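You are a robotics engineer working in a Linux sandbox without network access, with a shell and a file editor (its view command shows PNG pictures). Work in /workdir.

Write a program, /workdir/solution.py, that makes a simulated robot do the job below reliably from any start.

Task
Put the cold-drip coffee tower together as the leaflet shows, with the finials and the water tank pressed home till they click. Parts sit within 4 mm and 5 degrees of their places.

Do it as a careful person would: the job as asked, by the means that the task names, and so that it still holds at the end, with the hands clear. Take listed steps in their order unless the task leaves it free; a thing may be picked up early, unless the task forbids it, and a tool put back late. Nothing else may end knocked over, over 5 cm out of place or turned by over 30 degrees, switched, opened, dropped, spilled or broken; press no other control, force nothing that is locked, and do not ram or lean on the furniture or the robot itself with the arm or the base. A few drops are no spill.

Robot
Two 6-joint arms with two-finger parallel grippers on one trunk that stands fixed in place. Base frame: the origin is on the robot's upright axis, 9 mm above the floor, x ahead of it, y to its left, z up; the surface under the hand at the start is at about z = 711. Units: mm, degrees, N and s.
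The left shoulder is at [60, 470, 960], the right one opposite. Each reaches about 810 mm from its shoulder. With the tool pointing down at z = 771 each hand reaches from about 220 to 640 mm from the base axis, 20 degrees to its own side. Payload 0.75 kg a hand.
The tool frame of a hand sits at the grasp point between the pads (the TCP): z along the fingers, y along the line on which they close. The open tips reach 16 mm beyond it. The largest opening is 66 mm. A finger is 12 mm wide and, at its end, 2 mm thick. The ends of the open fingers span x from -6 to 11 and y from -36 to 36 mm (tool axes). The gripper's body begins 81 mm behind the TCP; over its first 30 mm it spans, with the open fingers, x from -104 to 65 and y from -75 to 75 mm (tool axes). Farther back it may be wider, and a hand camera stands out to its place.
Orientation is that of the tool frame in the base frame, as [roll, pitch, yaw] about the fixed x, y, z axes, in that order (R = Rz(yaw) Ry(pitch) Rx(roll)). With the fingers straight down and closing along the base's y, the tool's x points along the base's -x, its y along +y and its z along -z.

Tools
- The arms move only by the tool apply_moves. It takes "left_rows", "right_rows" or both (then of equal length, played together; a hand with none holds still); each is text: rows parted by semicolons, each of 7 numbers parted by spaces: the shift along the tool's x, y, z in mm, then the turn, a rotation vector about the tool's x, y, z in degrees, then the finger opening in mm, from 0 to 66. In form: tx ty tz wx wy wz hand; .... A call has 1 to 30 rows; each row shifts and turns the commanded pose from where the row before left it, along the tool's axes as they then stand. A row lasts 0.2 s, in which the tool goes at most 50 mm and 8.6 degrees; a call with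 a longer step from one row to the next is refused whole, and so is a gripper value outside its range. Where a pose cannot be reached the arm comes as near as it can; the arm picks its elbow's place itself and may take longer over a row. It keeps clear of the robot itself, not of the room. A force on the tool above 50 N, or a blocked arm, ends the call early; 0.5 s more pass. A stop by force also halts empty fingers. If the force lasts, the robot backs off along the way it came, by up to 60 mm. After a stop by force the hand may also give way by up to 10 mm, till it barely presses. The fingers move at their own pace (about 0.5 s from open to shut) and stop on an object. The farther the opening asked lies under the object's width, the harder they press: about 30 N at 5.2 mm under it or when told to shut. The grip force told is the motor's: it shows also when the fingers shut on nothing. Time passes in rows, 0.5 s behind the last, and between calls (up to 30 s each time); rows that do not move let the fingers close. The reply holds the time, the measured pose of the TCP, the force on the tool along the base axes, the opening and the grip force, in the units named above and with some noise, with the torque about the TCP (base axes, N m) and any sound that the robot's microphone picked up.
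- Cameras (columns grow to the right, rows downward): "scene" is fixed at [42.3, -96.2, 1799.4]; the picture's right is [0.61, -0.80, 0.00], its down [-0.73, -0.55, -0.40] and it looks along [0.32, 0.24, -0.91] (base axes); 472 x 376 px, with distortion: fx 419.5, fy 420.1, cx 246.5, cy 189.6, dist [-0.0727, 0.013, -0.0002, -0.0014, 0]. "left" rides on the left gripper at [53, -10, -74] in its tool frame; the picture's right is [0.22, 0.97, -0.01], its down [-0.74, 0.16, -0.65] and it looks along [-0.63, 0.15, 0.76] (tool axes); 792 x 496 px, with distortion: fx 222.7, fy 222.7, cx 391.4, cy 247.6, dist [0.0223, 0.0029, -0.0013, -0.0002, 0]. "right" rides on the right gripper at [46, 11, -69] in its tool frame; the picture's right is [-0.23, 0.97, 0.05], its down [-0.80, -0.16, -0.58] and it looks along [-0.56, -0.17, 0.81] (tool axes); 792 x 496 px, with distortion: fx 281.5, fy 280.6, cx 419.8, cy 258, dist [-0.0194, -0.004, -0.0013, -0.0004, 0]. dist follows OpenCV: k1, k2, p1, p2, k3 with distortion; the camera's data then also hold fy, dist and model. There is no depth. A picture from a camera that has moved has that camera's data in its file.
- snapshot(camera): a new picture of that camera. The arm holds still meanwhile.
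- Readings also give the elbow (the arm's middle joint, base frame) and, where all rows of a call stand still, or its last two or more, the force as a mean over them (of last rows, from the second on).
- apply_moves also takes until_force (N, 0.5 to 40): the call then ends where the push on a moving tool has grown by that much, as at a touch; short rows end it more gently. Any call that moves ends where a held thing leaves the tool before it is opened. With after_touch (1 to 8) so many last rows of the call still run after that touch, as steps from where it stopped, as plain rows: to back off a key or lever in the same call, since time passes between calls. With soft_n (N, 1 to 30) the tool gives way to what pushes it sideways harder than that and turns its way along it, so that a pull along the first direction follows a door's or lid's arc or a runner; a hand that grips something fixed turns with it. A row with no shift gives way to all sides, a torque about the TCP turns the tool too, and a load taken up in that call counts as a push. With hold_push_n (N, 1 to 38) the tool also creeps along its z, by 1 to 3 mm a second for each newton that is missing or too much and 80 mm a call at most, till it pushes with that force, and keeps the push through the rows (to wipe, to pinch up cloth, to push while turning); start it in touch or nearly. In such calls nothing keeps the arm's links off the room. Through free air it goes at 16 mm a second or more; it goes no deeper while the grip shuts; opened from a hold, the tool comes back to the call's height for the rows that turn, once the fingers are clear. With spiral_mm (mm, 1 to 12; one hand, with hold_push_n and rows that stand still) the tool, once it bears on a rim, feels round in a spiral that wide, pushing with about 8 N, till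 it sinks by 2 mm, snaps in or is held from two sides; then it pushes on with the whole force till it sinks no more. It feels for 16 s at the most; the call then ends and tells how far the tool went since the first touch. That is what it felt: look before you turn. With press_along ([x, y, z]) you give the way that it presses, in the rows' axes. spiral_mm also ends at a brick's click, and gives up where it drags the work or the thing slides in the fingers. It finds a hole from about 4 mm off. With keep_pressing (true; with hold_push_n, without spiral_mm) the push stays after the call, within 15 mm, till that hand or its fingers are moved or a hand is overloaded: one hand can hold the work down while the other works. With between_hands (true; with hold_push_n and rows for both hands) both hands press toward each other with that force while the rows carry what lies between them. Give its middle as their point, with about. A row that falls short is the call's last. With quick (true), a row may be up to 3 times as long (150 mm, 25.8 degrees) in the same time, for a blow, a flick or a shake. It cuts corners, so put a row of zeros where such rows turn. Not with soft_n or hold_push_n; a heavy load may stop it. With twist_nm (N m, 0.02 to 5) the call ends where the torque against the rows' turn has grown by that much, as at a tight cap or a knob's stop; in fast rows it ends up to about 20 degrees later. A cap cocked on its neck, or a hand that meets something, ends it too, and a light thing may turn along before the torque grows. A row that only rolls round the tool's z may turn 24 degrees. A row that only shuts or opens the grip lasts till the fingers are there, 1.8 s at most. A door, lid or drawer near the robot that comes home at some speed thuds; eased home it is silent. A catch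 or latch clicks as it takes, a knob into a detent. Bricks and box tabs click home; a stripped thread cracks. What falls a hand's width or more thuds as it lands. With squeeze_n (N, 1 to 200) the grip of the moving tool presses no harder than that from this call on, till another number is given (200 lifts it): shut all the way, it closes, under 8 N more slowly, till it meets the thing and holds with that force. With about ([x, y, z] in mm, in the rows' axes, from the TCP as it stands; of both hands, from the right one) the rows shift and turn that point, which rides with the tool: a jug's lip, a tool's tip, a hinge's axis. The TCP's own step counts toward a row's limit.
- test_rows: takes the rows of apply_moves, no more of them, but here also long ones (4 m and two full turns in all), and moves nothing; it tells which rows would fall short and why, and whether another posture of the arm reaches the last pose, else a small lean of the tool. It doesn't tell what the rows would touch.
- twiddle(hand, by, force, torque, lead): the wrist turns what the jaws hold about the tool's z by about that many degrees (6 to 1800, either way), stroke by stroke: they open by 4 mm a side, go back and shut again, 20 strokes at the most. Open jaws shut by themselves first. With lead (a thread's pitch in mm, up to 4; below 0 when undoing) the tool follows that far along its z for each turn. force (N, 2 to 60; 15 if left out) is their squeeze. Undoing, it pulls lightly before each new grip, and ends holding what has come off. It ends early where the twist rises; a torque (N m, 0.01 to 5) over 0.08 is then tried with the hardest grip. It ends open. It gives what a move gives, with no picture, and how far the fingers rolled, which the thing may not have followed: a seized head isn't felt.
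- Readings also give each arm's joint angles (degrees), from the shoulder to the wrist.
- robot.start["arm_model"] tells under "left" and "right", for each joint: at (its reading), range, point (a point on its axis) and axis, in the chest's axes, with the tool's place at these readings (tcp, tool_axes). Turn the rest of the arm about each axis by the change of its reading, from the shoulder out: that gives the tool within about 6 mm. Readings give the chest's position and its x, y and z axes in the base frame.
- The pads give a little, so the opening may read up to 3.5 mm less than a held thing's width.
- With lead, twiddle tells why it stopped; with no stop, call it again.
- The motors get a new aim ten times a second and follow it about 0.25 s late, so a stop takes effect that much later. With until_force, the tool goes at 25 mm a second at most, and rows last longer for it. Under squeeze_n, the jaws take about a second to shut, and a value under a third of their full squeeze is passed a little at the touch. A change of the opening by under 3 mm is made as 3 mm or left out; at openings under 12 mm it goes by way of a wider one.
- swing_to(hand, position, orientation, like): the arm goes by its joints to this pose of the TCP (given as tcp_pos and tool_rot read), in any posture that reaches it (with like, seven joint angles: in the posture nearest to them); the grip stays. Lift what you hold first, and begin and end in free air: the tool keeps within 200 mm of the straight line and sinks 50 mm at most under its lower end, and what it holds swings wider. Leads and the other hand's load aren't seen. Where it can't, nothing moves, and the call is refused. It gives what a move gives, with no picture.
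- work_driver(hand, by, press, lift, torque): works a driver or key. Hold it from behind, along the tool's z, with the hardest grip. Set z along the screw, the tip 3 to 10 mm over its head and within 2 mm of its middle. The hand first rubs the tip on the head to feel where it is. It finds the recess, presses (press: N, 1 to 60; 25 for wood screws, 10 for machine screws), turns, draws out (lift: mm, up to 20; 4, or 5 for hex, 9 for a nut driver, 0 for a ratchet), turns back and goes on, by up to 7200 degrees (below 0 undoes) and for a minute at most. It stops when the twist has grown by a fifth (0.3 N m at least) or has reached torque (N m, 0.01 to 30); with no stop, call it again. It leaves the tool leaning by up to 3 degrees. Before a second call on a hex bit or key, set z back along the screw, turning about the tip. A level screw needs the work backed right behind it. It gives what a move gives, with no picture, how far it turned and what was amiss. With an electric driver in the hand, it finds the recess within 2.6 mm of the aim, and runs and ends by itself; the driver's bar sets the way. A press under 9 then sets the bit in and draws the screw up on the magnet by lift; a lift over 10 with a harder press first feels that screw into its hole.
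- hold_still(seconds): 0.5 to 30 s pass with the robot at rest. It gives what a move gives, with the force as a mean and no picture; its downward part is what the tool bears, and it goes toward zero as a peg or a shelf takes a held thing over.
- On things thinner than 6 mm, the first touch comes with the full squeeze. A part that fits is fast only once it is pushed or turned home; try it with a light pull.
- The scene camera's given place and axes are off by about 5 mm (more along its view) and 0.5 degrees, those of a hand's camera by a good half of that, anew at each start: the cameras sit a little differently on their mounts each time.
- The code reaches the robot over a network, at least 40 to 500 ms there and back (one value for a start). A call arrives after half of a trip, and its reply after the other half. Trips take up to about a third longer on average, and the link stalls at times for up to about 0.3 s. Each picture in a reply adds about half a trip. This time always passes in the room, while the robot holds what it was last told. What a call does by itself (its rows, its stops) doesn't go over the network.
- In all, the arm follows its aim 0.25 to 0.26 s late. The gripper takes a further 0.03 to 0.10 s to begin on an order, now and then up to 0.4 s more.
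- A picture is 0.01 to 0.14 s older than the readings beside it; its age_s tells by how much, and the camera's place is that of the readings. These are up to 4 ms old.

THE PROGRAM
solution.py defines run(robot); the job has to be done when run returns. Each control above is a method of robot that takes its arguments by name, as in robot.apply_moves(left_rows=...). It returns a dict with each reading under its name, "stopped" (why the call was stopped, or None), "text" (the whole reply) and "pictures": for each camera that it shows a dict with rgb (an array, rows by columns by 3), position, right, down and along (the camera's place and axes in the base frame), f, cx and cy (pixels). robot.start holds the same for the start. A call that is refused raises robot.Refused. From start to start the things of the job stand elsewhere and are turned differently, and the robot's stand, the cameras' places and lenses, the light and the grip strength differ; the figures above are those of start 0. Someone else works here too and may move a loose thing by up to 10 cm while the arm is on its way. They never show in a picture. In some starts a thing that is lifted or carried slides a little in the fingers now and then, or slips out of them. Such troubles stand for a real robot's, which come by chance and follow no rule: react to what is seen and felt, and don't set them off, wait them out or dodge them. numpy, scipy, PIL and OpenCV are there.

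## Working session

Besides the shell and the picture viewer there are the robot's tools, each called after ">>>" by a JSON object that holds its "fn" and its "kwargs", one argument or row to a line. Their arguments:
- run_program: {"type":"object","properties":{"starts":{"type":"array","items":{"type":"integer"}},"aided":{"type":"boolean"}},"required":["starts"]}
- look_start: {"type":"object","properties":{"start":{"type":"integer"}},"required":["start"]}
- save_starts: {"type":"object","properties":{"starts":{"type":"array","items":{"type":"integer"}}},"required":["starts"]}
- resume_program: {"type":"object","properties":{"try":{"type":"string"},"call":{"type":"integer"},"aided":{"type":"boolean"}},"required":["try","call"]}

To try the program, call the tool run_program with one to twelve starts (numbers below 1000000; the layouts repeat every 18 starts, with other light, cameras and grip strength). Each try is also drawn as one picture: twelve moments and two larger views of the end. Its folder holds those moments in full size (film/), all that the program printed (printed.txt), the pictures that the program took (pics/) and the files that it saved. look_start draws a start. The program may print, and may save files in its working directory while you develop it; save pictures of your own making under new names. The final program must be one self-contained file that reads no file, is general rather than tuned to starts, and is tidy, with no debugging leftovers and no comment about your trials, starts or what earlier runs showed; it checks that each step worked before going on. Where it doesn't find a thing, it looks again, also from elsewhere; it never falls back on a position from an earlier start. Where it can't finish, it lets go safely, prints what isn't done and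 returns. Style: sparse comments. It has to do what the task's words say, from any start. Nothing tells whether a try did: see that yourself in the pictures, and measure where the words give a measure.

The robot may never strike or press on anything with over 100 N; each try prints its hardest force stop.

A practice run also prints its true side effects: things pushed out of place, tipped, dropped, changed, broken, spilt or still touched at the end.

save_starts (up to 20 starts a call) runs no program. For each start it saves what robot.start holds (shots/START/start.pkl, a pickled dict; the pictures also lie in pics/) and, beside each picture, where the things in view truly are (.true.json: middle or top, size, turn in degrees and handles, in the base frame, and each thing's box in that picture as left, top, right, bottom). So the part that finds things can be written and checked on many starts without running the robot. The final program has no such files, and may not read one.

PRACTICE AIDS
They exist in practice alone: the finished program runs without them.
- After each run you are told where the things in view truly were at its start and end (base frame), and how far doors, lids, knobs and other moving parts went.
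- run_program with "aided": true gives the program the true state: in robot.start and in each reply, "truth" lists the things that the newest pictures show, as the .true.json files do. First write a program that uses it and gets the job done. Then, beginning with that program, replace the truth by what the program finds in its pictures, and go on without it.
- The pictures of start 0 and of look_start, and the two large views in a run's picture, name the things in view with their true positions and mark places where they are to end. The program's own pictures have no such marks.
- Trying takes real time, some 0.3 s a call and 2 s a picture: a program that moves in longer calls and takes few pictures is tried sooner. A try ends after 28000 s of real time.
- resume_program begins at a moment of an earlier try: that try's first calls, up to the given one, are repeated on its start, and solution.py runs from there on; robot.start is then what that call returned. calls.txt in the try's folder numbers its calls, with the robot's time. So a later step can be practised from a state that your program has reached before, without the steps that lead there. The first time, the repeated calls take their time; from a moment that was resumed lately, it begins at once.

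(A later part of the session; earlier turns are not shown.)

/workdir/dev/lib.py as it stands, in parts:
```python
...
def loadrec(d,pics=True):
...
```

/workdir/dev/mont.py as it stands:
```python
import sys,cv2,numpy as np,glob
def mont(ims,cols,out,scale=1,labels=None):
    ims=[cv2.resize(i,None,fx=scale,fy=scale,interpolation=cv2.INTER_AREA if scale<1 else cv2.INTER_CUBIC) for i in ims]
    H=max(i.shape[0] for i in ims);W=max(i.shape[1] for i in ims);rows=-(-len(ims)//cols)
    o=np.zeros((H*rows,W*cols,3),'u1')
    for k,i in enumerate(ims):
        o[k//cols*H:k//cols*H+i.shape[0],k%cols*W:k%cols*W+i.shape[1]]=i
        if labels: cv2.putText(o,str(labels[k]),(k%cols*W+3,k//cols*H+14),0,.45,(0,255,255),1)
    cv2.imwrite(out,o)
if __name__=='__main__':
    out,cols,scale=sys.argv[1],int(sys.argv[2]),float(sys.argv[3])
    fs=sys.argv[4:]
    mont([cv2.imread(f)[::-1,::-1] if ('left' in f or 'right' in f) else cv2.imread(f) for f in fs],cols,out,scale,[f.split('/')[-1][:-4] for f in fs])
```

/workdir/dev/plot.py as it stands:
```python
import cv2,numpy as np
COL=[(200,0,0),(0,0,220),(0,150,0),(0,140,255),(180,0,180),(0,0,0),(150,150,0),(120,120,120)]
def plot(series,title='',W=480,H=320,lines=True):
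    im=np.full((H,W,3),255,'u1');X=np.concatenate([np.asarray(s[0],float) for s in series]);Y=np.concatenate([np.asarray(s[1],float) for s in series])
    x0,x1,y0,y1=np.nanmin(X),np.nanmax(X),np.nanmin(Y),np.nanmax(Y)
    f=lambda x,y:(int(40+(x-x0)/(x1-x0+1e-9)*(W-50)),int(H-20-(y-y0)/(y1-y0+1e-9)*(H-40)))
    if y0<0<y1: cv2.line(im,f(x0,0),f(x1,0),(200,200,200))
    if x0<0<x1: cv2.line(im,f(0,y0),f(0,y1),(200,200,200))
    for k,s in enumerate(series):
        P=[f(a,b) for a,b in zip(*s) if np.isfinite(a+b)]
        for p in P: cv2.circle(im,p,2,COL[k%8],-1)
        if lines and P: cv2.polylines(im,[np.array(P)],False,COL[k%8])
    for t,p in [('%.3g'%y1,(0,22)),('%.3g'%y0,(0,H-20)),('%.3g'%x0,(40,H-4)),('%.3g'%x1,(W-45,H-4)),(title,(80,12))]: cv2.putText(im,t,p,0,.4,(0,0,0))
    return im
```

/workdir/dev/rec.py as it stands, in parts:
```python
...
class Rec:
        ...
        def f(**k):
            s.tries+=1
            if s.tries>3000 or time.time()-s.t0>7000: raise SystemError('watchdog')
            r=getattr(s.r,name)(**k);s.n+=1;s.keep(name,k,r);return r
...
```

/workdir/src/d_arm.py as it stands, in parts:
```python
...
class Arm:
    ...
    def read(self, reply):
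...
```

View /workdir/v/a.png

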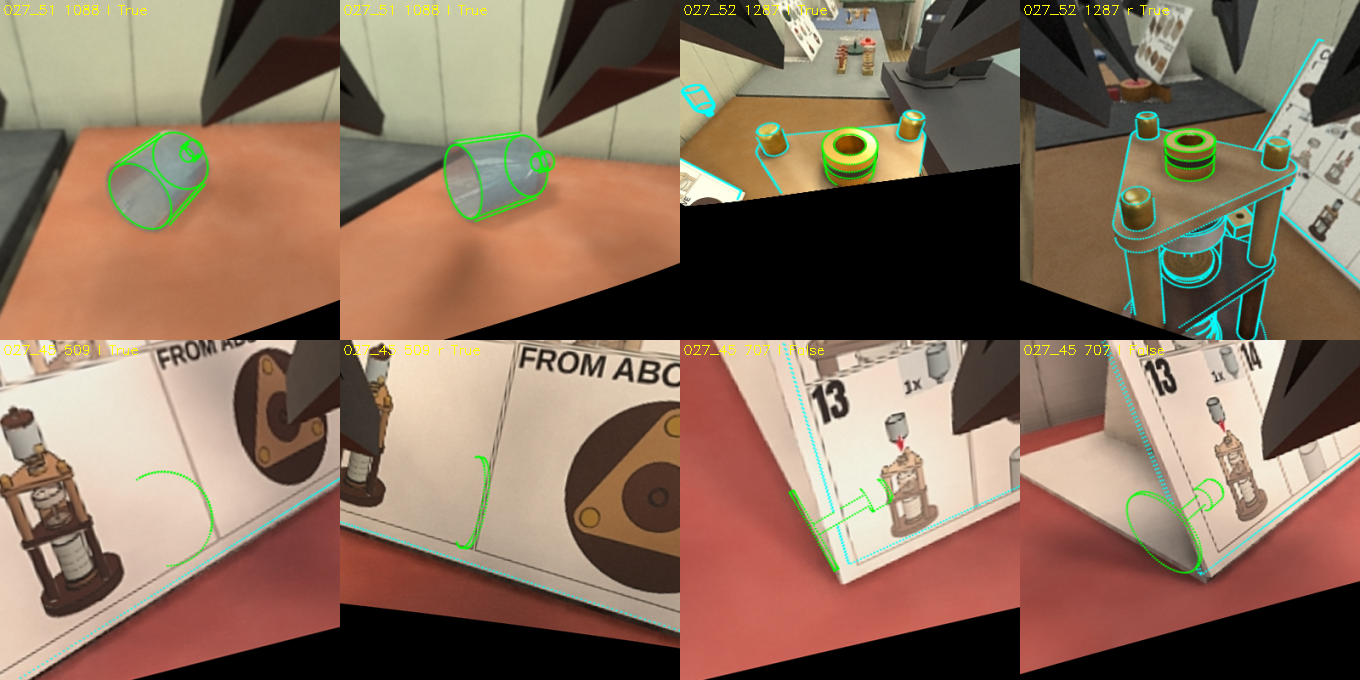

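```bash
cd /workdir; export OMP_NUM_THREADS=1 OPENBLAS_NUM_THREADS=1; G='DROP|LOST|found|false|stray|examined|RELAY|SIEVE'; grep -E "$G" runs/027_start45/log.txt | awk -F/ '($1>710 && $1<900)||$1==426' | cut -c1-100;  grep -vE "near$|searched" runs/027_start52/log.txt | awk -F/ '($1>1040 && $1<1066)' | cut -c1-100 | grep -v inch | tail -9; cat > /tmp/a.py <<'E'
exec(open('/workdir/dev/lib.py').read())
R=loadrec('runs/027_start52',False);last=None
for n,(nm,k,r) in enumerate(R):
    for t in r.get('truth') or []:
        if 'water' in t['name'] and n>1000 and t['centre']!=last: last=t['centre'];print(n,last)
F=sorted(glob.glob('runs/027_start52/film/*'));print([f.split('/')[-1] for f in F])
ims=[cv2.resize(cv2.imread(F[i]),(700,558)) for i in (3,5)]
mont(ims,2,'v/a.png',1,['a','b'])
E
python3 /tmp/a.py
```

```text
426/639   LOST sieve [ 397.7   12.6 1001.9] left heard: thud 
812/639   examined sieve 111:54/0.78 111:21/0.51 135:1/0.34 47:-4/0.30 137:-7/0.25 111:-7/0.27 122:-
812/639   found sieve [520.6 377.6  12.5] [-0.1 -0.9 -0.4]
812/639 SIEVE left lean 90  cost 16.1 skew 0
817/639   LOST stand [425.2 391.5 726.8] None heard: thud 
821/639   found stand [425.8 389.7  15. ] [0. 0. 1.]
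821/639 SIEVE left lean 90  cost 16.1 skew 0
833/1366   RELAY [341.7 138.3 723.8] 0.8191520442889918
834/1373   refused it found no way there; nothing moved [-24.5  29.3  89.6  25.2  46.3  44.8] [-40.6
849/1407 SIEVE left lean 10  cost 4.2 skew 0
1043/1536 TANK left lean 60  cost 5.8 skew 0
1047/1536   obs tank 1.31 tower 1.00 
1048/1563     glide [-0.2 -0.4  0.4  0.1  0.2 -0.1] [-0.4  0.8  1.5] 
1049/1563   obs tank 1.37 tower 1.00 
1063/1580   grip 59.8 of 61.3 [ 0.4 -0.8 -0.7  0.5  1.  -0.9]
1064/1583     glide [-0.2  1.2 -2.4  0.2 -0.   0.3] [ 0.4 -0.5 -2.5] 
1065/1583   obs tank 1.04 tower 1.00 
1065/1583   in hand [-0.2  0.1  0.5  0.1  0.2 -0.1]
1065/1583 DROP
['00_0s.png', '01_70s.png', '02_245s.png', '03_477s.png', '04_856s.png', '05_1302s.png', '06_1777s.png', '07_2797s.png', '08_3270s.png', '09_3818s.png', '10_4690s.png', '11_5375s.png']
```

View /workdir/v/a.png

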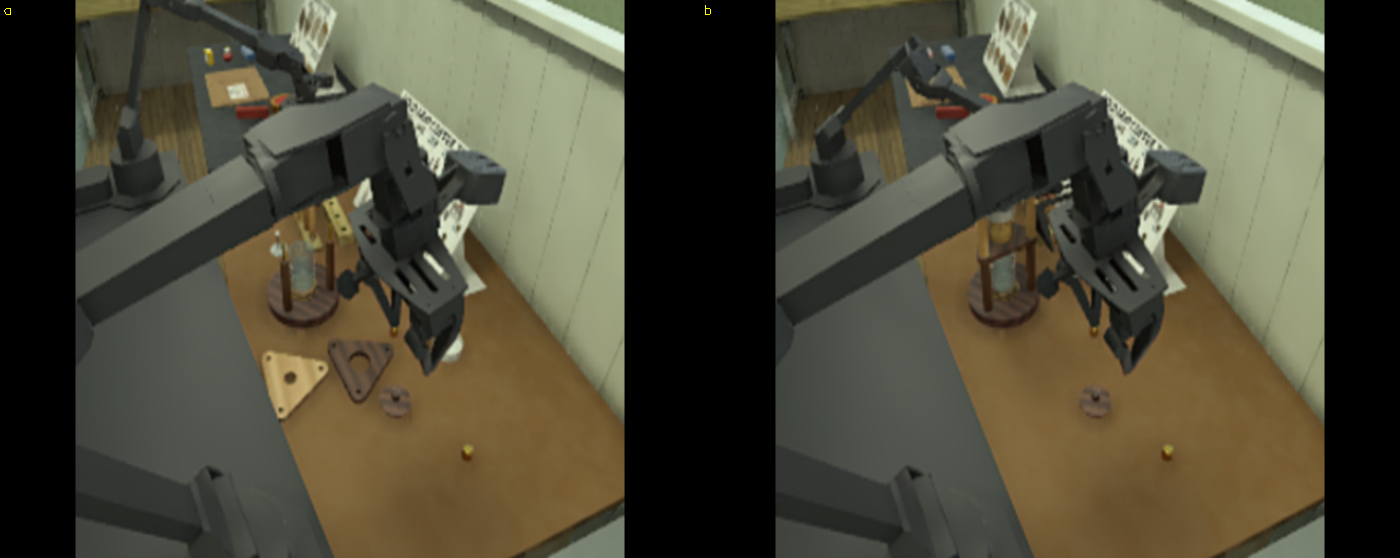

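```bash
cd /workdir; wc -l src/*; cat src/h_job.py
```

```text
   142 src/a_geom.py
   267 src/b_shapes.py
   113 src/c_view.py
   119 src/d_arm.py
   288 src/e_world.py
   293 src/f_find.py
   386 src/g_plan.py
   707 src/h_job.py
  2315 total


# ---------------------------------------------------------------- looking and moving

# Hand poses that together see the whole mat, for the right arm: (bearing, distance, tilt, roll, swerve).
SURVEY = [(0, 280, -15, 0, 0), (-20, 220, -15, -50, 0), (-20, 340, -15, -80, 0), (-20, 460, -15, -80, 0),
          (0, 460, -15, -80, 0), (15, 470, 0, 0, 0), (50, 460, 15, -40, 0), (40, 220, 15, -40, 0), (50, 280, 15, -40, 0),
          (60, 400, -15, 40, 0), (62, 400, 35, 20, -25), (44, 410, 35, 60, 25)]

# Stages of a search: how far off to look, how far off to expect the thing, how far inside the mat, least likeness.
SEARCHES = ([(1, 150, (20, 40), 0.26), (190, 300, (20, 40), 0.22)] + [(190, 300, (20, 40), 0.18)] * 2
            + [(1500, 1500, (20, 40), 0.16)] * 3 + [(1500, 1500, (0, 0), 0.1)] * 3)

# How much of a part's outline usually matches edges, where that isn't 0.6; and the share of it that counts as seen.
USUAL_MATCH = {"coaster": 0.5, "beaker": 0.38, "cup": 0.4, "finial": 0.42, "valve": 0.45, "tank": 0.27}
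LEAST_MATCH = 0.5


def log(*a):
    pass


def shown(pose, goal):
    return (gap(goal, pose) / [1, 1, 1, DEG, DEG, DEG]).round(1)


class Lost(Exception):
    """Raised with a thing that is not where it should be."""


def spread_over(world):
    """Places on the table between the things that lie on it."""
    cells = grid((215, 800), (-800, 800), 15).reshape(-1, 3)
    middles = [world.middle(thing)[:2] for thing in world.things]
    return cells[Delaunay(middles).find_simplex(cells[:, :2]) >= 0]


class Rig:
    """The two arms with their cameras, and what they know of the table."""

    def __init__(self, robot):
        self.robot = robot
        self.arms = {side: Arm(robot, side) for side in HANDS}
        self.world = World(self.arms)
        self.rng = np.random.default_rng(0)
        self.base = self.region = self.mat = None

    def tower(self):
        return [thing for thing in self.world.things if thing.built]

    def missing(self):
        return list((Counter(ORDER + list(FIXTURES)) - Counter(thing.kind for thing in self.world.things)).elements())

    def held(self, side):
        return next((thing for thing in self.world.things if thing.hand == side), None)

    def load(self, side):
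        thing = self.held(side)
        return thing and (thing.shape, self.world.local(thing))

    def look(self, side):
        reply = self.robot.snapshot(camera=side)
        self.arms[side].listen(reply)
        return self.world.view(side, reply["pictures"][side])

    def survey(self):
        views = []
        for arm in self.arms.values():
            arm.swing(HOME)
        for side, arm in self.arms.items():
            sign = DEG if side == "right" else -DEG
            for angle, distance, tilt, roll, swerve in SURVEY:
                at = SHOULDER[side] + rot_z(sign * angle)[:, 0] * distance - 5 * UP
                arm.swing(joints(side, frame(tool_rot(sign * (angle + swerve), tilt * DEG, sign * roll), at)))
                arm.rest()
                views.append(self.look(side))
            arm.swing(HOME)
        self.take_in(views)

    def take_in(self, views):
        world = self.world
        if len(calibrate(world, views, self.rng)) < 2:
            raise Trouble("the base is not in sight")
        self.base = world.things[0]
        self.base.built = True
        y = world.pose(self.base)[1, 3]
        self.region = (170, 800), (y - 610, y + 610)
        self.take_stock([kind for kind in ORDER if kind != "tank"], views, self.region, 0.3, False)
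        world.fit(views, world.things)
        self.take_stock(FIXTURES, views, self.region, 0.25, False)
        for least, any_way in ((0.25, False), (0.25, True), (0.2, True)):
            self.take_stock(self.missing(), views, self.region, least, any_way)
        world.fit(views, [thing for thing in world.things if thing.kind in SHAPES])
        world.commit()
        self.mat = spread_over(world)
        for rack, post in itertools.product(world.all("short rack"), world.all("short post")):
            peg = apply(inverse(world.pose(rack)) @ world.pose(post), PEG.cloud * world.scale) / world.scale
            rack.shape.cloud = np.vstack([rack.shape.cloud, peg[rack.shape.outside(peg) < 0]])
        log("missing", self.missing(), "scale", world.scale, "table", world.table)

    def take_stock(self, kinds, views, region, least, any_way):
        world, found = self.world, []
        for kind, pose in identify(world, kinds, views, region, self.rng, least, any_way):
            found.append(world.add(kind))
            settle(world, found[-1], pose)
            claim(world, found[-1], views)
        return found

    def match(self, views, group, others, cov):
        """Fits a group of things from where they should be, and from where a search puts them if that is much better."""
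        world = self.world

        def fit():
            for view in views:
                view.slack = np.zeros(6)
            found = world.fit(views, group + others)
            shares, counts = np.array([found[thing] for thing in group]).T
            return shares / [USUAL_MATCH.get(thing.kind, 0.6) for thing in group] @ counts / max(counts.sum(), 20)

        start = world.x
        quality, kept = fit(), (world.x, world.posterior)
        if quality < 0.85:
            world.x = start
            world.search(views, group, cov, self.rng)
            searched = fit()
            log("    searched %.2f %.2f" % (quality, searched))
            if searched > quality + 0.1:
                return searched
            world.x, world.posterior = kept
        return quality

    def observe(self, views, thing, tower=()):
        """Refines the belief from new pictures, if they show the thing about where it should be."""
        world, tower = self.world, [part for part in tower if part is not thing]
        standing = self.match(views, tower, [], world.cov) if tower else 1
        if standing < LEAST_MATCH:
            log("  obs tower %.2f BAD" % standing)
            world.revert()
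            raise Lost(self.base)
        quality = self.match(views, [thing], tower, world.posterior if tower else world.cov)
        log("  obs %s %.2f tower %.2f" % (thing.kind, quality, standing), "BAD" * bool(quality < LEAST_MATCH))
        if quality < LEAST_MATCH:
            world.revert()
            return False
        world.commit()
        return True

    def strays(self, views):
        """The things that these views should show clearly, and don't."""
        things = [thing for thing in self.world.things
                  if not (thing.hand or thing.vouched or thing.built and thing is not self.base)]
        found = self.world.support(views, things, 3)
        log("   near", *["%s %.2f/%d" % (t.kind, s / c, c) for t, s, c in zip(things, *found) if c > 20 and s < 0.3 * c])
        return [thing for thing, support, count in zip(things, *found)
                if count > 15 + thing.shape.extent / 2 and support < 0.14 * count]

    def confirm(self, thing, side):
        """Checks that a loose part and its neighbours still lie where they were, and measures the part afresh."""
        world, views = self.world, [self.look(side)]
        world.loosen(thing.index, resting_doubt(world, thing, world.pose(thing)) * 0.8)
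        for stray in self.strays(views) if self.observe(views, thing) else [thing]:
            raise Lost(stray)

    def looks_at(self, target, steep):
        views = []
        for side in HANDS:
            if norm((target - SHOULDER[side])[:2]) < 800 and self.watch(side, target, steep=steep):
                self.arms[side].rest()
                views.append(self.look(side))
        return views

    def searches(self, track):
        """Looks along a track, then farther and farther off. Yields the views, their region and the least likeness."""
        views, track = [], np.reshape(track, (-1, 3))[:, :2].clip(*np.transpose(self.region))
        spots = np.vstack([thinned(track, int(norm(track[-1] - track[0]) / 150) + 1),
                           grid((280, 660), np.add(self.region[1], 110), 170).reshape(-1, 3)[:, :2]])
        off, done = cKDTree(track).query(spots)[0], -1
        for near, reach, rim, least in SEARCHES:
            for spot in spots[(off > done) & (off <= near)]:
                views += self.looks_at(np.r_[spot, self.world.table], 60)
            box, done = np.c_[track.min(0) - reach, track.max(0) + reach], near
            yield views, box.clip(*np.add(self.region, np.outer(rim, [1, -1])).T[..., None]), least

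    def examine(self, thing, views):
        """Settles from close views which way a thing lies, and tells whether it is there at all."""
        world, usual = self.world, USUAL_MATCH.get(thing.kind, 0.6)

        def fit(pose):
            world.revert()
            settle(world, thing, pose)
            share, count = world.fit(views, [thing])[thing]
            return (share - usual / 3) * count * (1 if lies_flat(world, thing, pose) else 0.85), share / usual, count

        poses = [world.pose(thing)] + rivals(world, thing, views, self.rng)
        fits = [fit(pose) for pose in poses]
        log("  examined", thing.kind, *["%d:%.0f/%.2f" % (arccos(p[2, 2]) / DEG, *f[:2]) for f, p in sorted(zip(fits, poses), key=lambda e: -e[0][0])[:8]])
        _, quality, count = fit(poses[fits.index(max(fits))])
        if quality > 0.55 and count > 20:
            world.commit()
            return True
        world.revert()
        return False

    def seek(self, kind, track):
        """Finds a thing that is missing, and with it any others that prove to have moved."""
        world = self.world
        for views, region, least in self.searches(track):
            strays = [thing for thing in self.strays(views) if not thing.built]
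            world.things = [thing for thing in world.things if thing not in strays]
            found = self.take_stock([kind] + [thing.kind for thing in strays], views, region, least, True)
            for thing in found + strays:
                thing.vouched = True
                if thing in found and thing.kind in SHAPES:
                    close = [view for steep in (60, 30) for view in self.looks_at(world.middle(thing), steep)]
                    views += close
                    if not self.examine(thing, close or views):
                        world.doubted.append((thing.kind, world.middle(thing)))
                        world.things.remove(thing)
                elif thing in strays and thing.kind != kind and thing.kind in self.missing():
                    world.things.append(thing)
                log("  stray" if thing in strays else "  found" if thing in world.things else "  false", thing.kind, world.middle(thing) - world.table * UP, world.pose(thing)[:3, 2])
            if any(thing in found for thing in world.all(kind)):
                return True
            if kind in FIXTURES:
                break
        return False

    def seek_tower(self):
        world, tower = self.world, self.tower()
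        for views, region, least in self.searches(world.pose(self.base)[:3, 3]):
            rest = world.things = [thing for thing in world.things if not thing.built]
            found = self.take_stock(["base"], views, region, least, False)
            world.things = tower + [thing for thing in rest if thing not in found]
            if found:
                old, fits = world.pose(self.base), []
                for angle in np.radians(np.arange(-60, 60, 3)):
                    pose = frame(rot_z(angle) @ old[:3, :3], np.r_[world.pose(found[0])[:2, 3], old[2, 3]])
                    world.carry(tower, pose @ inverse(world.pose(self.base)))
                    fits.append((world.support(views, tower, 1.5)[0].sum(), angle, pose))
                world.carry(tower, max(fits)[2] @ inverse(world.pose(self.base)))
                world.jolt(tower, doubt(3, 0.1, 0.02, 3))
                log("  found tower", world.pose(self.base)[:3, 3], max(fits)[1] / DEG)
                if self.match(views, tower, [], world.cov) > LEAST_MATCH:
                    world.commit()
                    self.base.vouched = True
                    return
                world.revert()
        raise Trouble("the tower is nowhere in sight")

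    def travel(self, side, goal):
        """Swings an arm to a posture, round whatever is in the way."""
        arm, world, barred = self.arms[side], self.world, []
        room = Room(world, side, other_arm=[self.arms[other(side)].q])
        while np.abs(goal - arm.q).max() > 4 * DEG:
            if len(barred) > 3:
                raise Trouble("the %s arm is blocked" % side)
            world.loosen(ARM_STATES[side][:9], [0.06 * DEG] * 6 + [0.5] * 3)
            for q in room.route(arm.q, goal, arm.width, self.load(side), barred, self.rng):
                arm.swing(q)
                if self.held(side):
                    self.feel(self.held(side))
                if np.abs(q - arm.q).max() > 4 * DEG:
                    log("  swing STOP", arm.stopped, (q - arm.q) / DEG)
                    barred.append(q)
                    break

    def feel(self, thing):
        """Checks by the grip's width that a part is between the fingers."""
        if abs(self.arms[thing.grasp.side].width - thing.grasp.width + 0.5) > 5:
            log("  WIDTH", self.arms[thing.grasp.side].width)
            raise Lost(thing)
        thing.felt_at = self.world.middle(thing)

    def watch(self, side, target, planned=(), steep=30):
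        q = viewpoint(self.world, side, target, [self.arms[other(side)].q, *planned], steep, self.load(side))
        if q is not None:
            with contextlib.suppress(Trouble):
                self.travel(side, q)
                return True
        return False

    def glide(self, side, goal, step):
        """Takes the tool to a pose, easing out; on a way down it is over the goal before it arrives."""
        arm, world = self.arms[side], self.world
        start, path = world.tool(side), [arm.q]
        move = gap(start, goal)
        count = int(norm(move * [1, 1, 1, 150, 150, 150]) / step * 1.4) + 1
        haste = np.array([1.4, 1.4, 1, 1.4, 1.4, 1.4])
        for share in np.sin(np.arange(1, count + 1) / count * np.pi / 2) ** 1.3:
            path.append(world.joints(side, nudged(start, move * np.minimum(1, share * haste)), path[-1]))
        arm.follow(path[1:], keep=0.9)
        log("    glide", shown(world.tool(side), goal), arm.force, arm.stopped or "")

    def inch(self, side, wanted, way, stride, firm=False):
        """Steps along a way, correcting what is off it, till the wanted shift is made or something resists."""
        arm, pushes, owed = self.arms[side], [1.0], 0.0
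        while wanted() @ way > 0.7 and len(pushes) < 40:
            ahead = wanted() @ way
< truncated lines 309-432 >
...ng.grasp.width))
                self.glide(side, shifted(line, 6 * UP), 4)
                self.inch(side, lambda: gap(world.tool(side), line)[:3], -UP, 3)
                arm.grip(0)
            for _ in range(18):
                if self.clicked() or arm.force[2] > HARDEST_PUSH:
                    break
                arm.bear_down(4.5, gap(world.tool(side), line) * [0.7, 0.7, 0, 0.7, 0.7, 0.7])
                log("      press", shown(world.tool(side), line), arm.force, arm.width, arm.heard, arm.stopped or "")
                if arm.stopped or self.offset(thing, seat)[2] < -6:
                    break
            arm.relax()
            if self.clicked():
                thing.clicked = True
                return

    def insert(self, thing, station, seat, eyes):
        """Lowers a held part into its seat, drawing back and looking afresh whenever it meets a rim."""
        world, side, arm = self.world, thing.hand, self.arms[thing.hand]
        tower = self.tower() if seat.host else []
        for each in self.arms.values():
            each.heard = ""
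        for peck in range(PECKS):
            goal = facing(thing, self.seat_pose(seat), station.pose @ world.local(thing))
            height = np.clip(self.offset(thing, seat)[2], 0, seat.depth) + 8
            self.glide(side, shifted(goal, height * UP) @ inverse(world.local(thing)), 8)
            self.sight(thing, eyes, 0.6 if peck else 0.3, tower)
            if norm(self.offset(thing, seat)[3:]) > 1.2 * DEG:
                self.glide(side, shifted(goal, (height - 1) * UP) @ inverse(world.local(thing)), 4)
            probe = self.rng.normal(size=3) * [1, 1, 0] * min(0.25 * peck, 0.9) * bool(seat.depth)
            entered = self.inch(side, lambda: probe + max(seat.depth - 4, 0) * UP - self.offset(thing, seat)[:3], -UP, 2.5)
            if not (entered and self.inch(side, lambda: -self.offset(thing, seat)[:3], -UP, 6, firm=True)):
                arm.relax()
            world.jolt(self.tower(), doubt(0.5, 0.05, 0.02, 0.3))
            self.feel(thing)
            log("  at", peck, shown(world.pose(thing), goal))
            if self.offset(thing, seat)[2] < max(3 + 0.3 * peck, seat.depth / 2):
                if not seat.host:
                    return True
                if thing.kind in CLICKS:
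                    self.press(thing, seat)
                    return True
                self.sight(thing, eyes, 0.3, tower)
                log("  seen at", self.offset(thing, seat) / [1, 1, 1, DEG, DEG, DEG])
                if self.sits(thing, seat, 1.8 + 0.25 * peck) or (seat.depth > 9 and self.offset(thing, seat)[2] < 3 + 2 * peck):
                    return True
        return False

    def place(self, thing, station, seat):
        world, grasp, side, arm = self.world, thing.grasp, thing.hand, self.arms[thing.hand]
        self.travel(other(side), HOME)
        self.travel(side, world.joints(side, station.above, station.q))
        mouth = self.seat_pose(seat)[:3, 3] + seat.depth * UP
        eyes = HANDS if seat.host and self.watch(other(side), mouth, [station.q]) else [side]
        arm.rest()
        for part in self.tower():
            world.loosen(part.index, doubt(0.3, 0.1, 0.15, 0.1))
        self.sight(thing, eyes, 1.5, self.tower() if seat.host else [])
        if not self.insert(thing, station, seat, eyes):
            thing.failed.append(grasp)
            self.glide(side, station.above, 9)
            return
        pose, lift = world.pose(thing), gap(station.pose, station.above)[:3]
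        arm.grip(station.opening)
        if seat.host:
            world.put(thing, pose, doubt(1.5, 2, 1.5, 1), on=seat.host)
        else:
            settle(world, thing, landing(world, thing, seat.offset))
        away = shifted(world.tool(side), station.slide)
        if station.slide.any():
            self.glide(side, shifted(away, 2 * UP), 5)
        self.glide(side, shifted(away, lift), 9)
        arm.grip(WIDEST)
        if seat.host:
            seen = self.observe([self.look(eye) for eye in eyes], thing, self.tower())
            log("  end", self.offset(thing, seat) / [1, 1, 1, DEG, DEG, DEG])
            thing.seat = seat
            thing.built = thing.clicked or (seen and self.sits(thing, seat, TOLERANCES.get(thing.kind, 3)))

    def move(self, thing, seat):
        """Takes a part to its seat or to a spot from which it can get there; with no seat, out of the way."""
        def plan():
            planner = Planner(self.world, thing, self.mat)
            return planner.plan(self.seat_pose(seat), seat.depth, self.rng) if seat else planner.park()

        if not thing.hand:
            option, _ = plan()
            log(thing.kind.upper(), option.grasp.side, "lean %d" % round(arccos(-option.grasp.pose[2, 2]) / DEG), "up" * int(option.grasp.pose[2, 0] > 0.01), "cost %.1f" % option.cost, "skew %d" % (norm(gap(option.grasp.pose, option.stations[0].grip)[3:]) / DEG))
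            thing.grasp = option.grasp
            self.pick(thing, option.grasp, option.stations[0])
        if thing.hand:
            option, spot = plan()
            if spot is not None:
                log("  RELAY", spot[:3, 3], spot[2, 2])
            self.place(thing, option.stations[-1], seat if spot is None else Seat(None, spot, 0))

    def push(self, thing):
        """Slides a part out of a tight spot with shut fingers."""
        world, stroke = self.world, Planner(self.world, thing, self.mat).stroke()
        if not stroke:
            return
        side, start, way = stroke.side, stroke.start, unit(stroke.shift)
        log("  PUSH", side, stroke.shift)
        self.travel(other(side), HOME)
        self.arms[side].grip(0)
        self.travel(side, world.joints(side, stroke.above, stroke.q))
        self.glide(side, shifted(start, 25 * UP), 9)
        end = stroke.end
        if not self.inch(side, lambda: gap(world.tool(side), start)[:3], -UP, 6):
            self.glide(side, shifted(world.tool(side), 2 * UP), 4)
            end = end + gap(start, world.tool(side))[2] * UP
        if end[2] < stroke.end[2] + 7:
            for _ in range(3):
                self.inch(side, lambda: end - apply(world.tool(side), 16 * UP), way, 5, firm=True)
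            world.carry([thing], frame(None, gap(start, world.tool(side))[:3] * [1, 1, 0]))
        self.glide(side, shifted(start, 20 * UP), 6)
        self.glide(side, stroke.above, 9)

    def in_the_way(self, thing):
        """The loose neighbour that keeps the hands off a part, if there is one."""
        world, blocker = self.world, None
        bound = 0 if thing.hand else Planner(world, thing, self.mat).effort() - 2 * DETOUR
        for near in world.things if bound > 0 else []:
            if near.kind in SHAPES and not near.built and 0 < norm(gap(world.pose(near), world.pose(thing))[:2]) < 200:
                effort = Planner(world, thing, self.mat, near).effort()
                if effort < bound and Planner(world, near, self.mat).effort() < WORST:
                    blocker, bound = near, effort
        return blocker

    def hemmed_in(self):
        """Builds the tower in thought, and returns a part that it would put out of easy reach, if there is one."""
        trial = copy.deepcopy(self, {id(self.robot): None})
        for kind in itertools.takewhile(lambda kind: kind not in self.missing(), self.loose()):
            thing, seat = trial.choose(kind)
            real = self.world.things[trial.world.things.index(thing)]
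            now, later = (Planner(world, part, self.mat).effort() for world, part in ((self.world, real), (trial.world, thing)))
            if later > now + 2 * DETOUR:
                return real
            trial.world.put(thing, trial.seat_pose(seat), doubt(1, 1, 1, 1))
            thing.built = True
        return None

    def withdraw(self, side):
        """Raises a hand till it is free."""
        arm, world = self.arms[side], self.world
        room, tool = Room(world, side), world.tool(side)
        for rise in range(0, 200, 20):
            if room.clearance(world.joints(side, shifted(tool, rise * UP), arm.q), arm.width, self.load(side)) > 22:
                break
        if rise:
            self.glide(side, shifted(tool, rise * UP), 9)

    def seek_in_hand(self, thing):
        """Finds how a part sits that has slid or turned far between the fingers."""
        world, side, tips = self.world, thing.hand, frame(None, 10 * UP)
        eyes = HANDS if self.watch(other(side), world.middle(thing), steep=20) else [side]
        self.arms[side].rest()
        views, tool, best = [self.look(eye) for eye in eyes], world.tool(side), [world.local(thing)]
        for blur, shift, tilt in ((5, 14, 0.3), (3, 4, 0.08), (1.5, 1.2, 0.025)):
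            poses = np.array([tool @ tips @ frame(rot_y(tilt * t), [shift * x, 0, shift * z]) @ inverse(tips) @ local
                              for local, (x, z, t) in zip(itertools.cycle(best), self.rng.normal(size=(4000, 3)))])
            best = inverse(tool) @ poses[np.argsort(-rate(world, thing.shape, poses[:, :3, :3], poses[:, :3, 3], views, blur))[:30]]
        world.put(thing, best[0], doubt(1.5, 1.5, 2, 2), hand=side)
        thing.grasp = thing.grasp._replace(width=self.arms[side].width + 0.5)
        log("  refound", shown(world.local(thing), inverse(thing.grasp.pose)))
        self.observe(views, thing)

    def recover(self, thing):
        """Finds a thing again that was moved or has slipped, keeping high over all the places where it may be."""
        world = self.world
        middle, height = world.middle(thing), np.ptp(world.cloud(thing)[:, 2])
        track = np.linspace(middle, thing.felt_at if thing.hand else middle, 12)
        log("  LOST", thing.kind, middle, thing.hand, self.arms["left"].heard, self.arms["right"].heard)
        if thing.hand and self.arms[thing.hand].width > 4:
            self.seek_in_hand(thing)
            self.withdraw(thing.hand)
            return
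        if thing.built:
            height = max(world.cloud(part)[:, 2].max() for part in self.tower()) - world.table
        else:
            world.things.remove(thing)
        area = grid((-200, 201), (-200, 201), 20).reshape(-1, 3)
        world.shunned = [area[norm(area) < 90 + thing.shape.radius] + np.r_[middle[:2], world.table + height]]
        try:
            for side, arm in self.arms.items():
                if not arm.opening and not self.held(side):
                    arm.grip(arm.width + 12)
                self.withdraw(side)
                if 0 < arm.opening < WIDEST:
                    arm.grip(WIDEST)
            if thing.built:
                self.seek_tower()
            elif not self.seek(thing.kind, track) and thing.kind in FIXTURES:
                thing.vouched = True
                world.things.append(thing)
        except Lost as lost:
            self.recover(*lost.args)
        finally:
            world.shunned = []

    def inspect(self, thing):
        """Makes sure that a part that stands freely in the tower hasn't been knocked out of its place."""
        views = self.looks_at(self.world.middle(thing), 40)
        self.world.loosen(thing.index, doubt(3, 0.2, 0.3, 1))
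        seen = not views or self.observe(views, thing, self.tower())
        log("  inspected", self.offset(thing, thing.seat)[:3])
        thing.built = seen and self.sits(thing, thing.seat, TOLERANCES[thing.kind] + 0.5)
        if not seen:
            raise Lost(thing)

    def advance(self, kind):
        """Makes the next move toward getting a part of this kind into the tower."""
        if all(thing.built for thing in self.world.all(kind)) and not self.seek(kind, self.world.pose(self.base)[:3, 3]):
            raise Trouble("the %s is nowhere in sight" % kind)
        thing, seat = self.choose(kind)
        mover = self.held("left") or self.held("right") or self.in_the_way(thing) or thing
        regrasp = mover.hand and any(grasp is mover.grasp for grasp in mover.failed)
        try:
            self.move(mover, seat if mover is thing and not regrasp else None)
        except Trouble as trouble:
            log("  TROUBLE", trouble)
            if mover.vouched and not mover.hand:
                self.world.doubted.append((mover.kind, self.world.middle(mover)))
                with contextlib.suppress(Trouble):
                    self.push(mover)
            raise Lost(mover) from trouble

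    def loose(self):
        return list((Counter(ORDER) - Counter(thing.kind for thing in self.tower())).elements())

    def build(self):
        attempts, clearings, shaken = Counter(), ATTEMPTS, True
        for loose in iter(self.loose, []):
            try:
                idle = not any(map(self.held, HANDS))
                hemmed = shaken and idle and clearings and self.hemmed_in()
                if hemmed:
                    clearings -= 1
                    with contextlib.suppress(Trouble):
                        self.move(hemmed, None)
                        continue
                attempts[len(loose)] += 1
                if attempts[len(loose)] > ATTEMPTS:
                    raise Trouble("the %s does not go into its place" % loose[0])
                # Till the filter shelf is on, whatever falls can hit the beaker.
                if idle and "filter shelf" in loose[:4 if shaken else 1] and "beaker" not in loose:
                    self.inspect(*self.world.all("beaker"))
                shaken = False
                self.advance(self.loose()[0])
            except Lost as lost:
                shaken = True
                self.recover(*lost.args)

    def finish(self):
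        """Sets down whatever is still held, and takes the hands clear."""
        for side, arm in self.arms.items():
            with contextlib.suppress(Trouble, Lost, self.robot.Refused):
                if self.held(side):
                    self.withdraw(side)
                    self.move(self.held(side), None)
            with contextlib.suppress(Trouble, Lost, self.robot.Refused):
                thing = self.held(side)
                if thing:
                    self.inch(side, lambda: (self.world.table - self.world.cloud(thing)[:, 2].min()) * UP, -UP, 8)
                    self.world.things.remove(thing)
                if arm.opening < WIDEST:
                    arm.grip(span(arm.width))
                self.withdraw(side)
                self.travel(side, HOME)

    def undone(self):
        return (["a %s is not in place" % kind for kind in self.loose()]
                + ["a %s has not clicked" % thing.kind for thing in self.tower() if thing.kind in CLICKS and not thing.clicked])


def run(robot):
    builder = Builder(robot)
    try:
        builder.survey()
        builder.build()
    except (Trouble, robot.Refused) as trouble:
        print("Giving up:", trouble)
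    if builder.base:
        builder.finish()
    undone = builder.undone()
    print("Not done: " + "; ".join(undone) if undone else "The tower is complete.")
```

```bash
cd /workdir; cat dev/ed.py dev/rec.py dev/e2.py dev/drop.py dev/build.py
```

```text
def P(f): return f if '/' in f else __import__('glob').glob('/workdir/src/%s_*.py'%f)[0]
def sub(f,a,b):
    f=P(f);s=open(f).read();assert s.count(a)==1,(f,a,s.count(a));open(f,'w').write(s.replace(a,b))
def cut(f,a,b,new):
    f=P(f);s=open(f).read();i=s.index(a);j=s.index(b,i) if b else len(s);open(f,'w').write(s[:i]+new+s[j:])


import pickle, time
class Rec:
    """dev only: records calls and replies"""
    def __init__(s, robot):
        s.r=robot;s.start=robot.start;s.Refused=robot.Refused;s.f=open('rec.pkl','wb');s.n=s.tries=0;s.t0=time.time();s.keep('start',{},robot.start)
    def keep(s,name,k,r):
        r=dict(r);r['pictures']={c:{**p,'rgb':cv2.imencode('.png',np.asarray(p['rgb']),[cv2.IMWRITE_PNG_COMPRESSION,1])[1]} for c,p in r.get('pictures',{}).items()}
        pickle.dump((name,k,r),s.f);s.f.flush();s.last=r
    def __getattr__(s,name):
        def f(**k):
            s.tries+=1
            if s.tries>3000 or time.time()-s.t0>7000: raise SystemError('watchdog')
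            r=getattr(s.r,name)(**k);s.n+=1;s.keep(name,k,r);return r
        return f

import traceback,glob
np.set_printoptions(precision=1,suppress=True,linewidth=200)
_L=None;_T=[0]
def log(*a):
    _T[0]=_R.last.get('time_s',_T[0]);print('%d/%d'%(_R.n,_T[0]),*a,file=_L,flush=True)
def save(b,i):
    r=b.robot;b.robot=None
    for a in b.arms.values(): a.robot=None
    sh=[t.shape for t in b.world.things]
    st=dict(x=b.world.x,mean=b.world.mean,cov=b.world.cov,things=[{k:v for k,v in vars(t).items() if k not in('shape','grasp','seat','failed')}|{'seat':t.seat and t.built and (b.world.things.index(t.seat.host),*t.seat[1:])} for t in b.world.things],arms={h:dict(vars(a)) for h,a in b.arms.items()},region=b.region,mat=b.mat,n=r.n,i=i)
    pickle.dump(st,open('s%d.pkl'%i,'wb'));b.robot=r;log('saved',i)
    for a in b.arms.values(): a.robot=r
def load(robot,f):
    st=pickle.load(open(f,'rb'));b=Builder.__new__(Builder);b.robot=robot;b.arms={}
    for h,d in st['arms'].items(): a=b.arms[h]=Arm.__new__(Arm);vars(a).update(d);a.robot=robot
    w=b.world=World(b.arms);w.x,w.mean,w.cov=st['x'],st['mean'],st['cov']
    for d in st['things']: t=Thing(d['kind'],w.shape(d['kind']),d['index']);vars(t).update(d);w.things.append(t)
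    for t in w.things: t.seat=t.seat and Seat(w.things[t.seat[0]],*t.seat[1:])
    b.rng=np.random.default_rng(1);b.base=w.things[0];b.region=st['region'];b.mat=st['mat'];return b,st['i']
_obs=Rig.observe
def _observe(self,views,thing,tower=()):
    w=self.world;prior=(w.mean.copy(),w.cov.copy());ok=None
    try: ok=_obs(self,views,thing,tower);return ok
    finally:
        _dump(self,views,thing,ok,tower,prior)
_exa=Rig.examine
def _examine(self,thing,views):
    ok=_exa(self,thing,views);_dump(self,views,thing,ok,(),None);return ok
Rig.examine=_examine
def _dump(self,views,thing,ok,tower,prior):
        w=self.world
        for v in views: w.aim(v)
        pickle.dump(dict(n=_R.n,ok=ok,views=[(v.side,v.n,v.pose,v.postures,v.slack) for v in views],x=w.x.copy(),things=[(t.kind,t.index,t.anchor,t.hand,t.built) for t in w.things],wanted=[w.things.index(thing)],tower=len(tower),prior=prior,mounts={h:a.mount for h,a in self.arms.items()}),_O);_O.flush()
Rig.observe=_observe
_look=Rig.look
def _lk(self,side):
    v=_look(self,side);v.n=_R.n;return v
Rig.look=_lk
_adv=Builder.advance;_S={'i':-1}
def _advance(self,kind):
    i=len(self.tower())-1
    if i!=_S['i']: _S['i']=i;save(self,i)
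    _adv(self,kind)
Builder.advance=_advance
def run(robot):
    global _L,_R,_O
    cv2.setNumThreads(1)
    _R=robot=Rec(robot);_L=open('log.txt','w');_O=open('obs.pkl','wb')
    try:
        if robot.start.get('time_s',1)>0: b,first=load(robot,open('/workdir/dev/resume.txt').read().strip())
        else: b=Builder(robot);b.survey()
        b.build()
    except Trouble as t: log('TROUBLE',t);print(_S['i'],t)
    except Exception: log(traceback.format_exc());print(_S['i'],'crash');return
    b.finish();import resource
    print(b.undone()[:2],'cpu %d mem %d'%(time.process_time(),resource.getrusage(0).ru_maxrss/1e3))

import os
_J=int(os.getcwd().split('start')[-1]);_RG=np.random.default_rng(_J)
_D={'todo':{i for i in range(19) if (i+_J)%4==0},'armed':None}
def _let_go(arm):
    log('DROP');arm.opening=min(66,arm.width+10);arm.play([arm.aim]*3);arm.grip(0)
_pick=Builder.pick
def _pk(self,thing,grasp,station):
    _pick(self,thing,grasp,station)
    if thing.hand and _S['i'] in _D['todo']:
        _D['todo'].remove(_S['i'])
        if _RG.random()<.35 or thing.kind=='beaker': _let_go(self.arms[grasp.side]);self.feel(thing)
        else: _D['armed']=grasp.side
Builder.pick=_pk
_swing=Arm.swing
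def _sw(self,q):
    if _D['armed']==self.side:
        _D['armed']=None;_swing(self,self.q+(q-self.q)*_RG.uniform(.15,.65));_let_go(self)
    _swing(self,q)
Arm.swing=_sw
import glob,sys
def text(extra=()):
    return ''.join(open(f).read() for f in sorted(glob.glob('/workdir/src/*.py'))+list(extra))
if __name__=='__main__':
    open('/workdir/solution.py','w').write(text(sys.argv[1:]))
```

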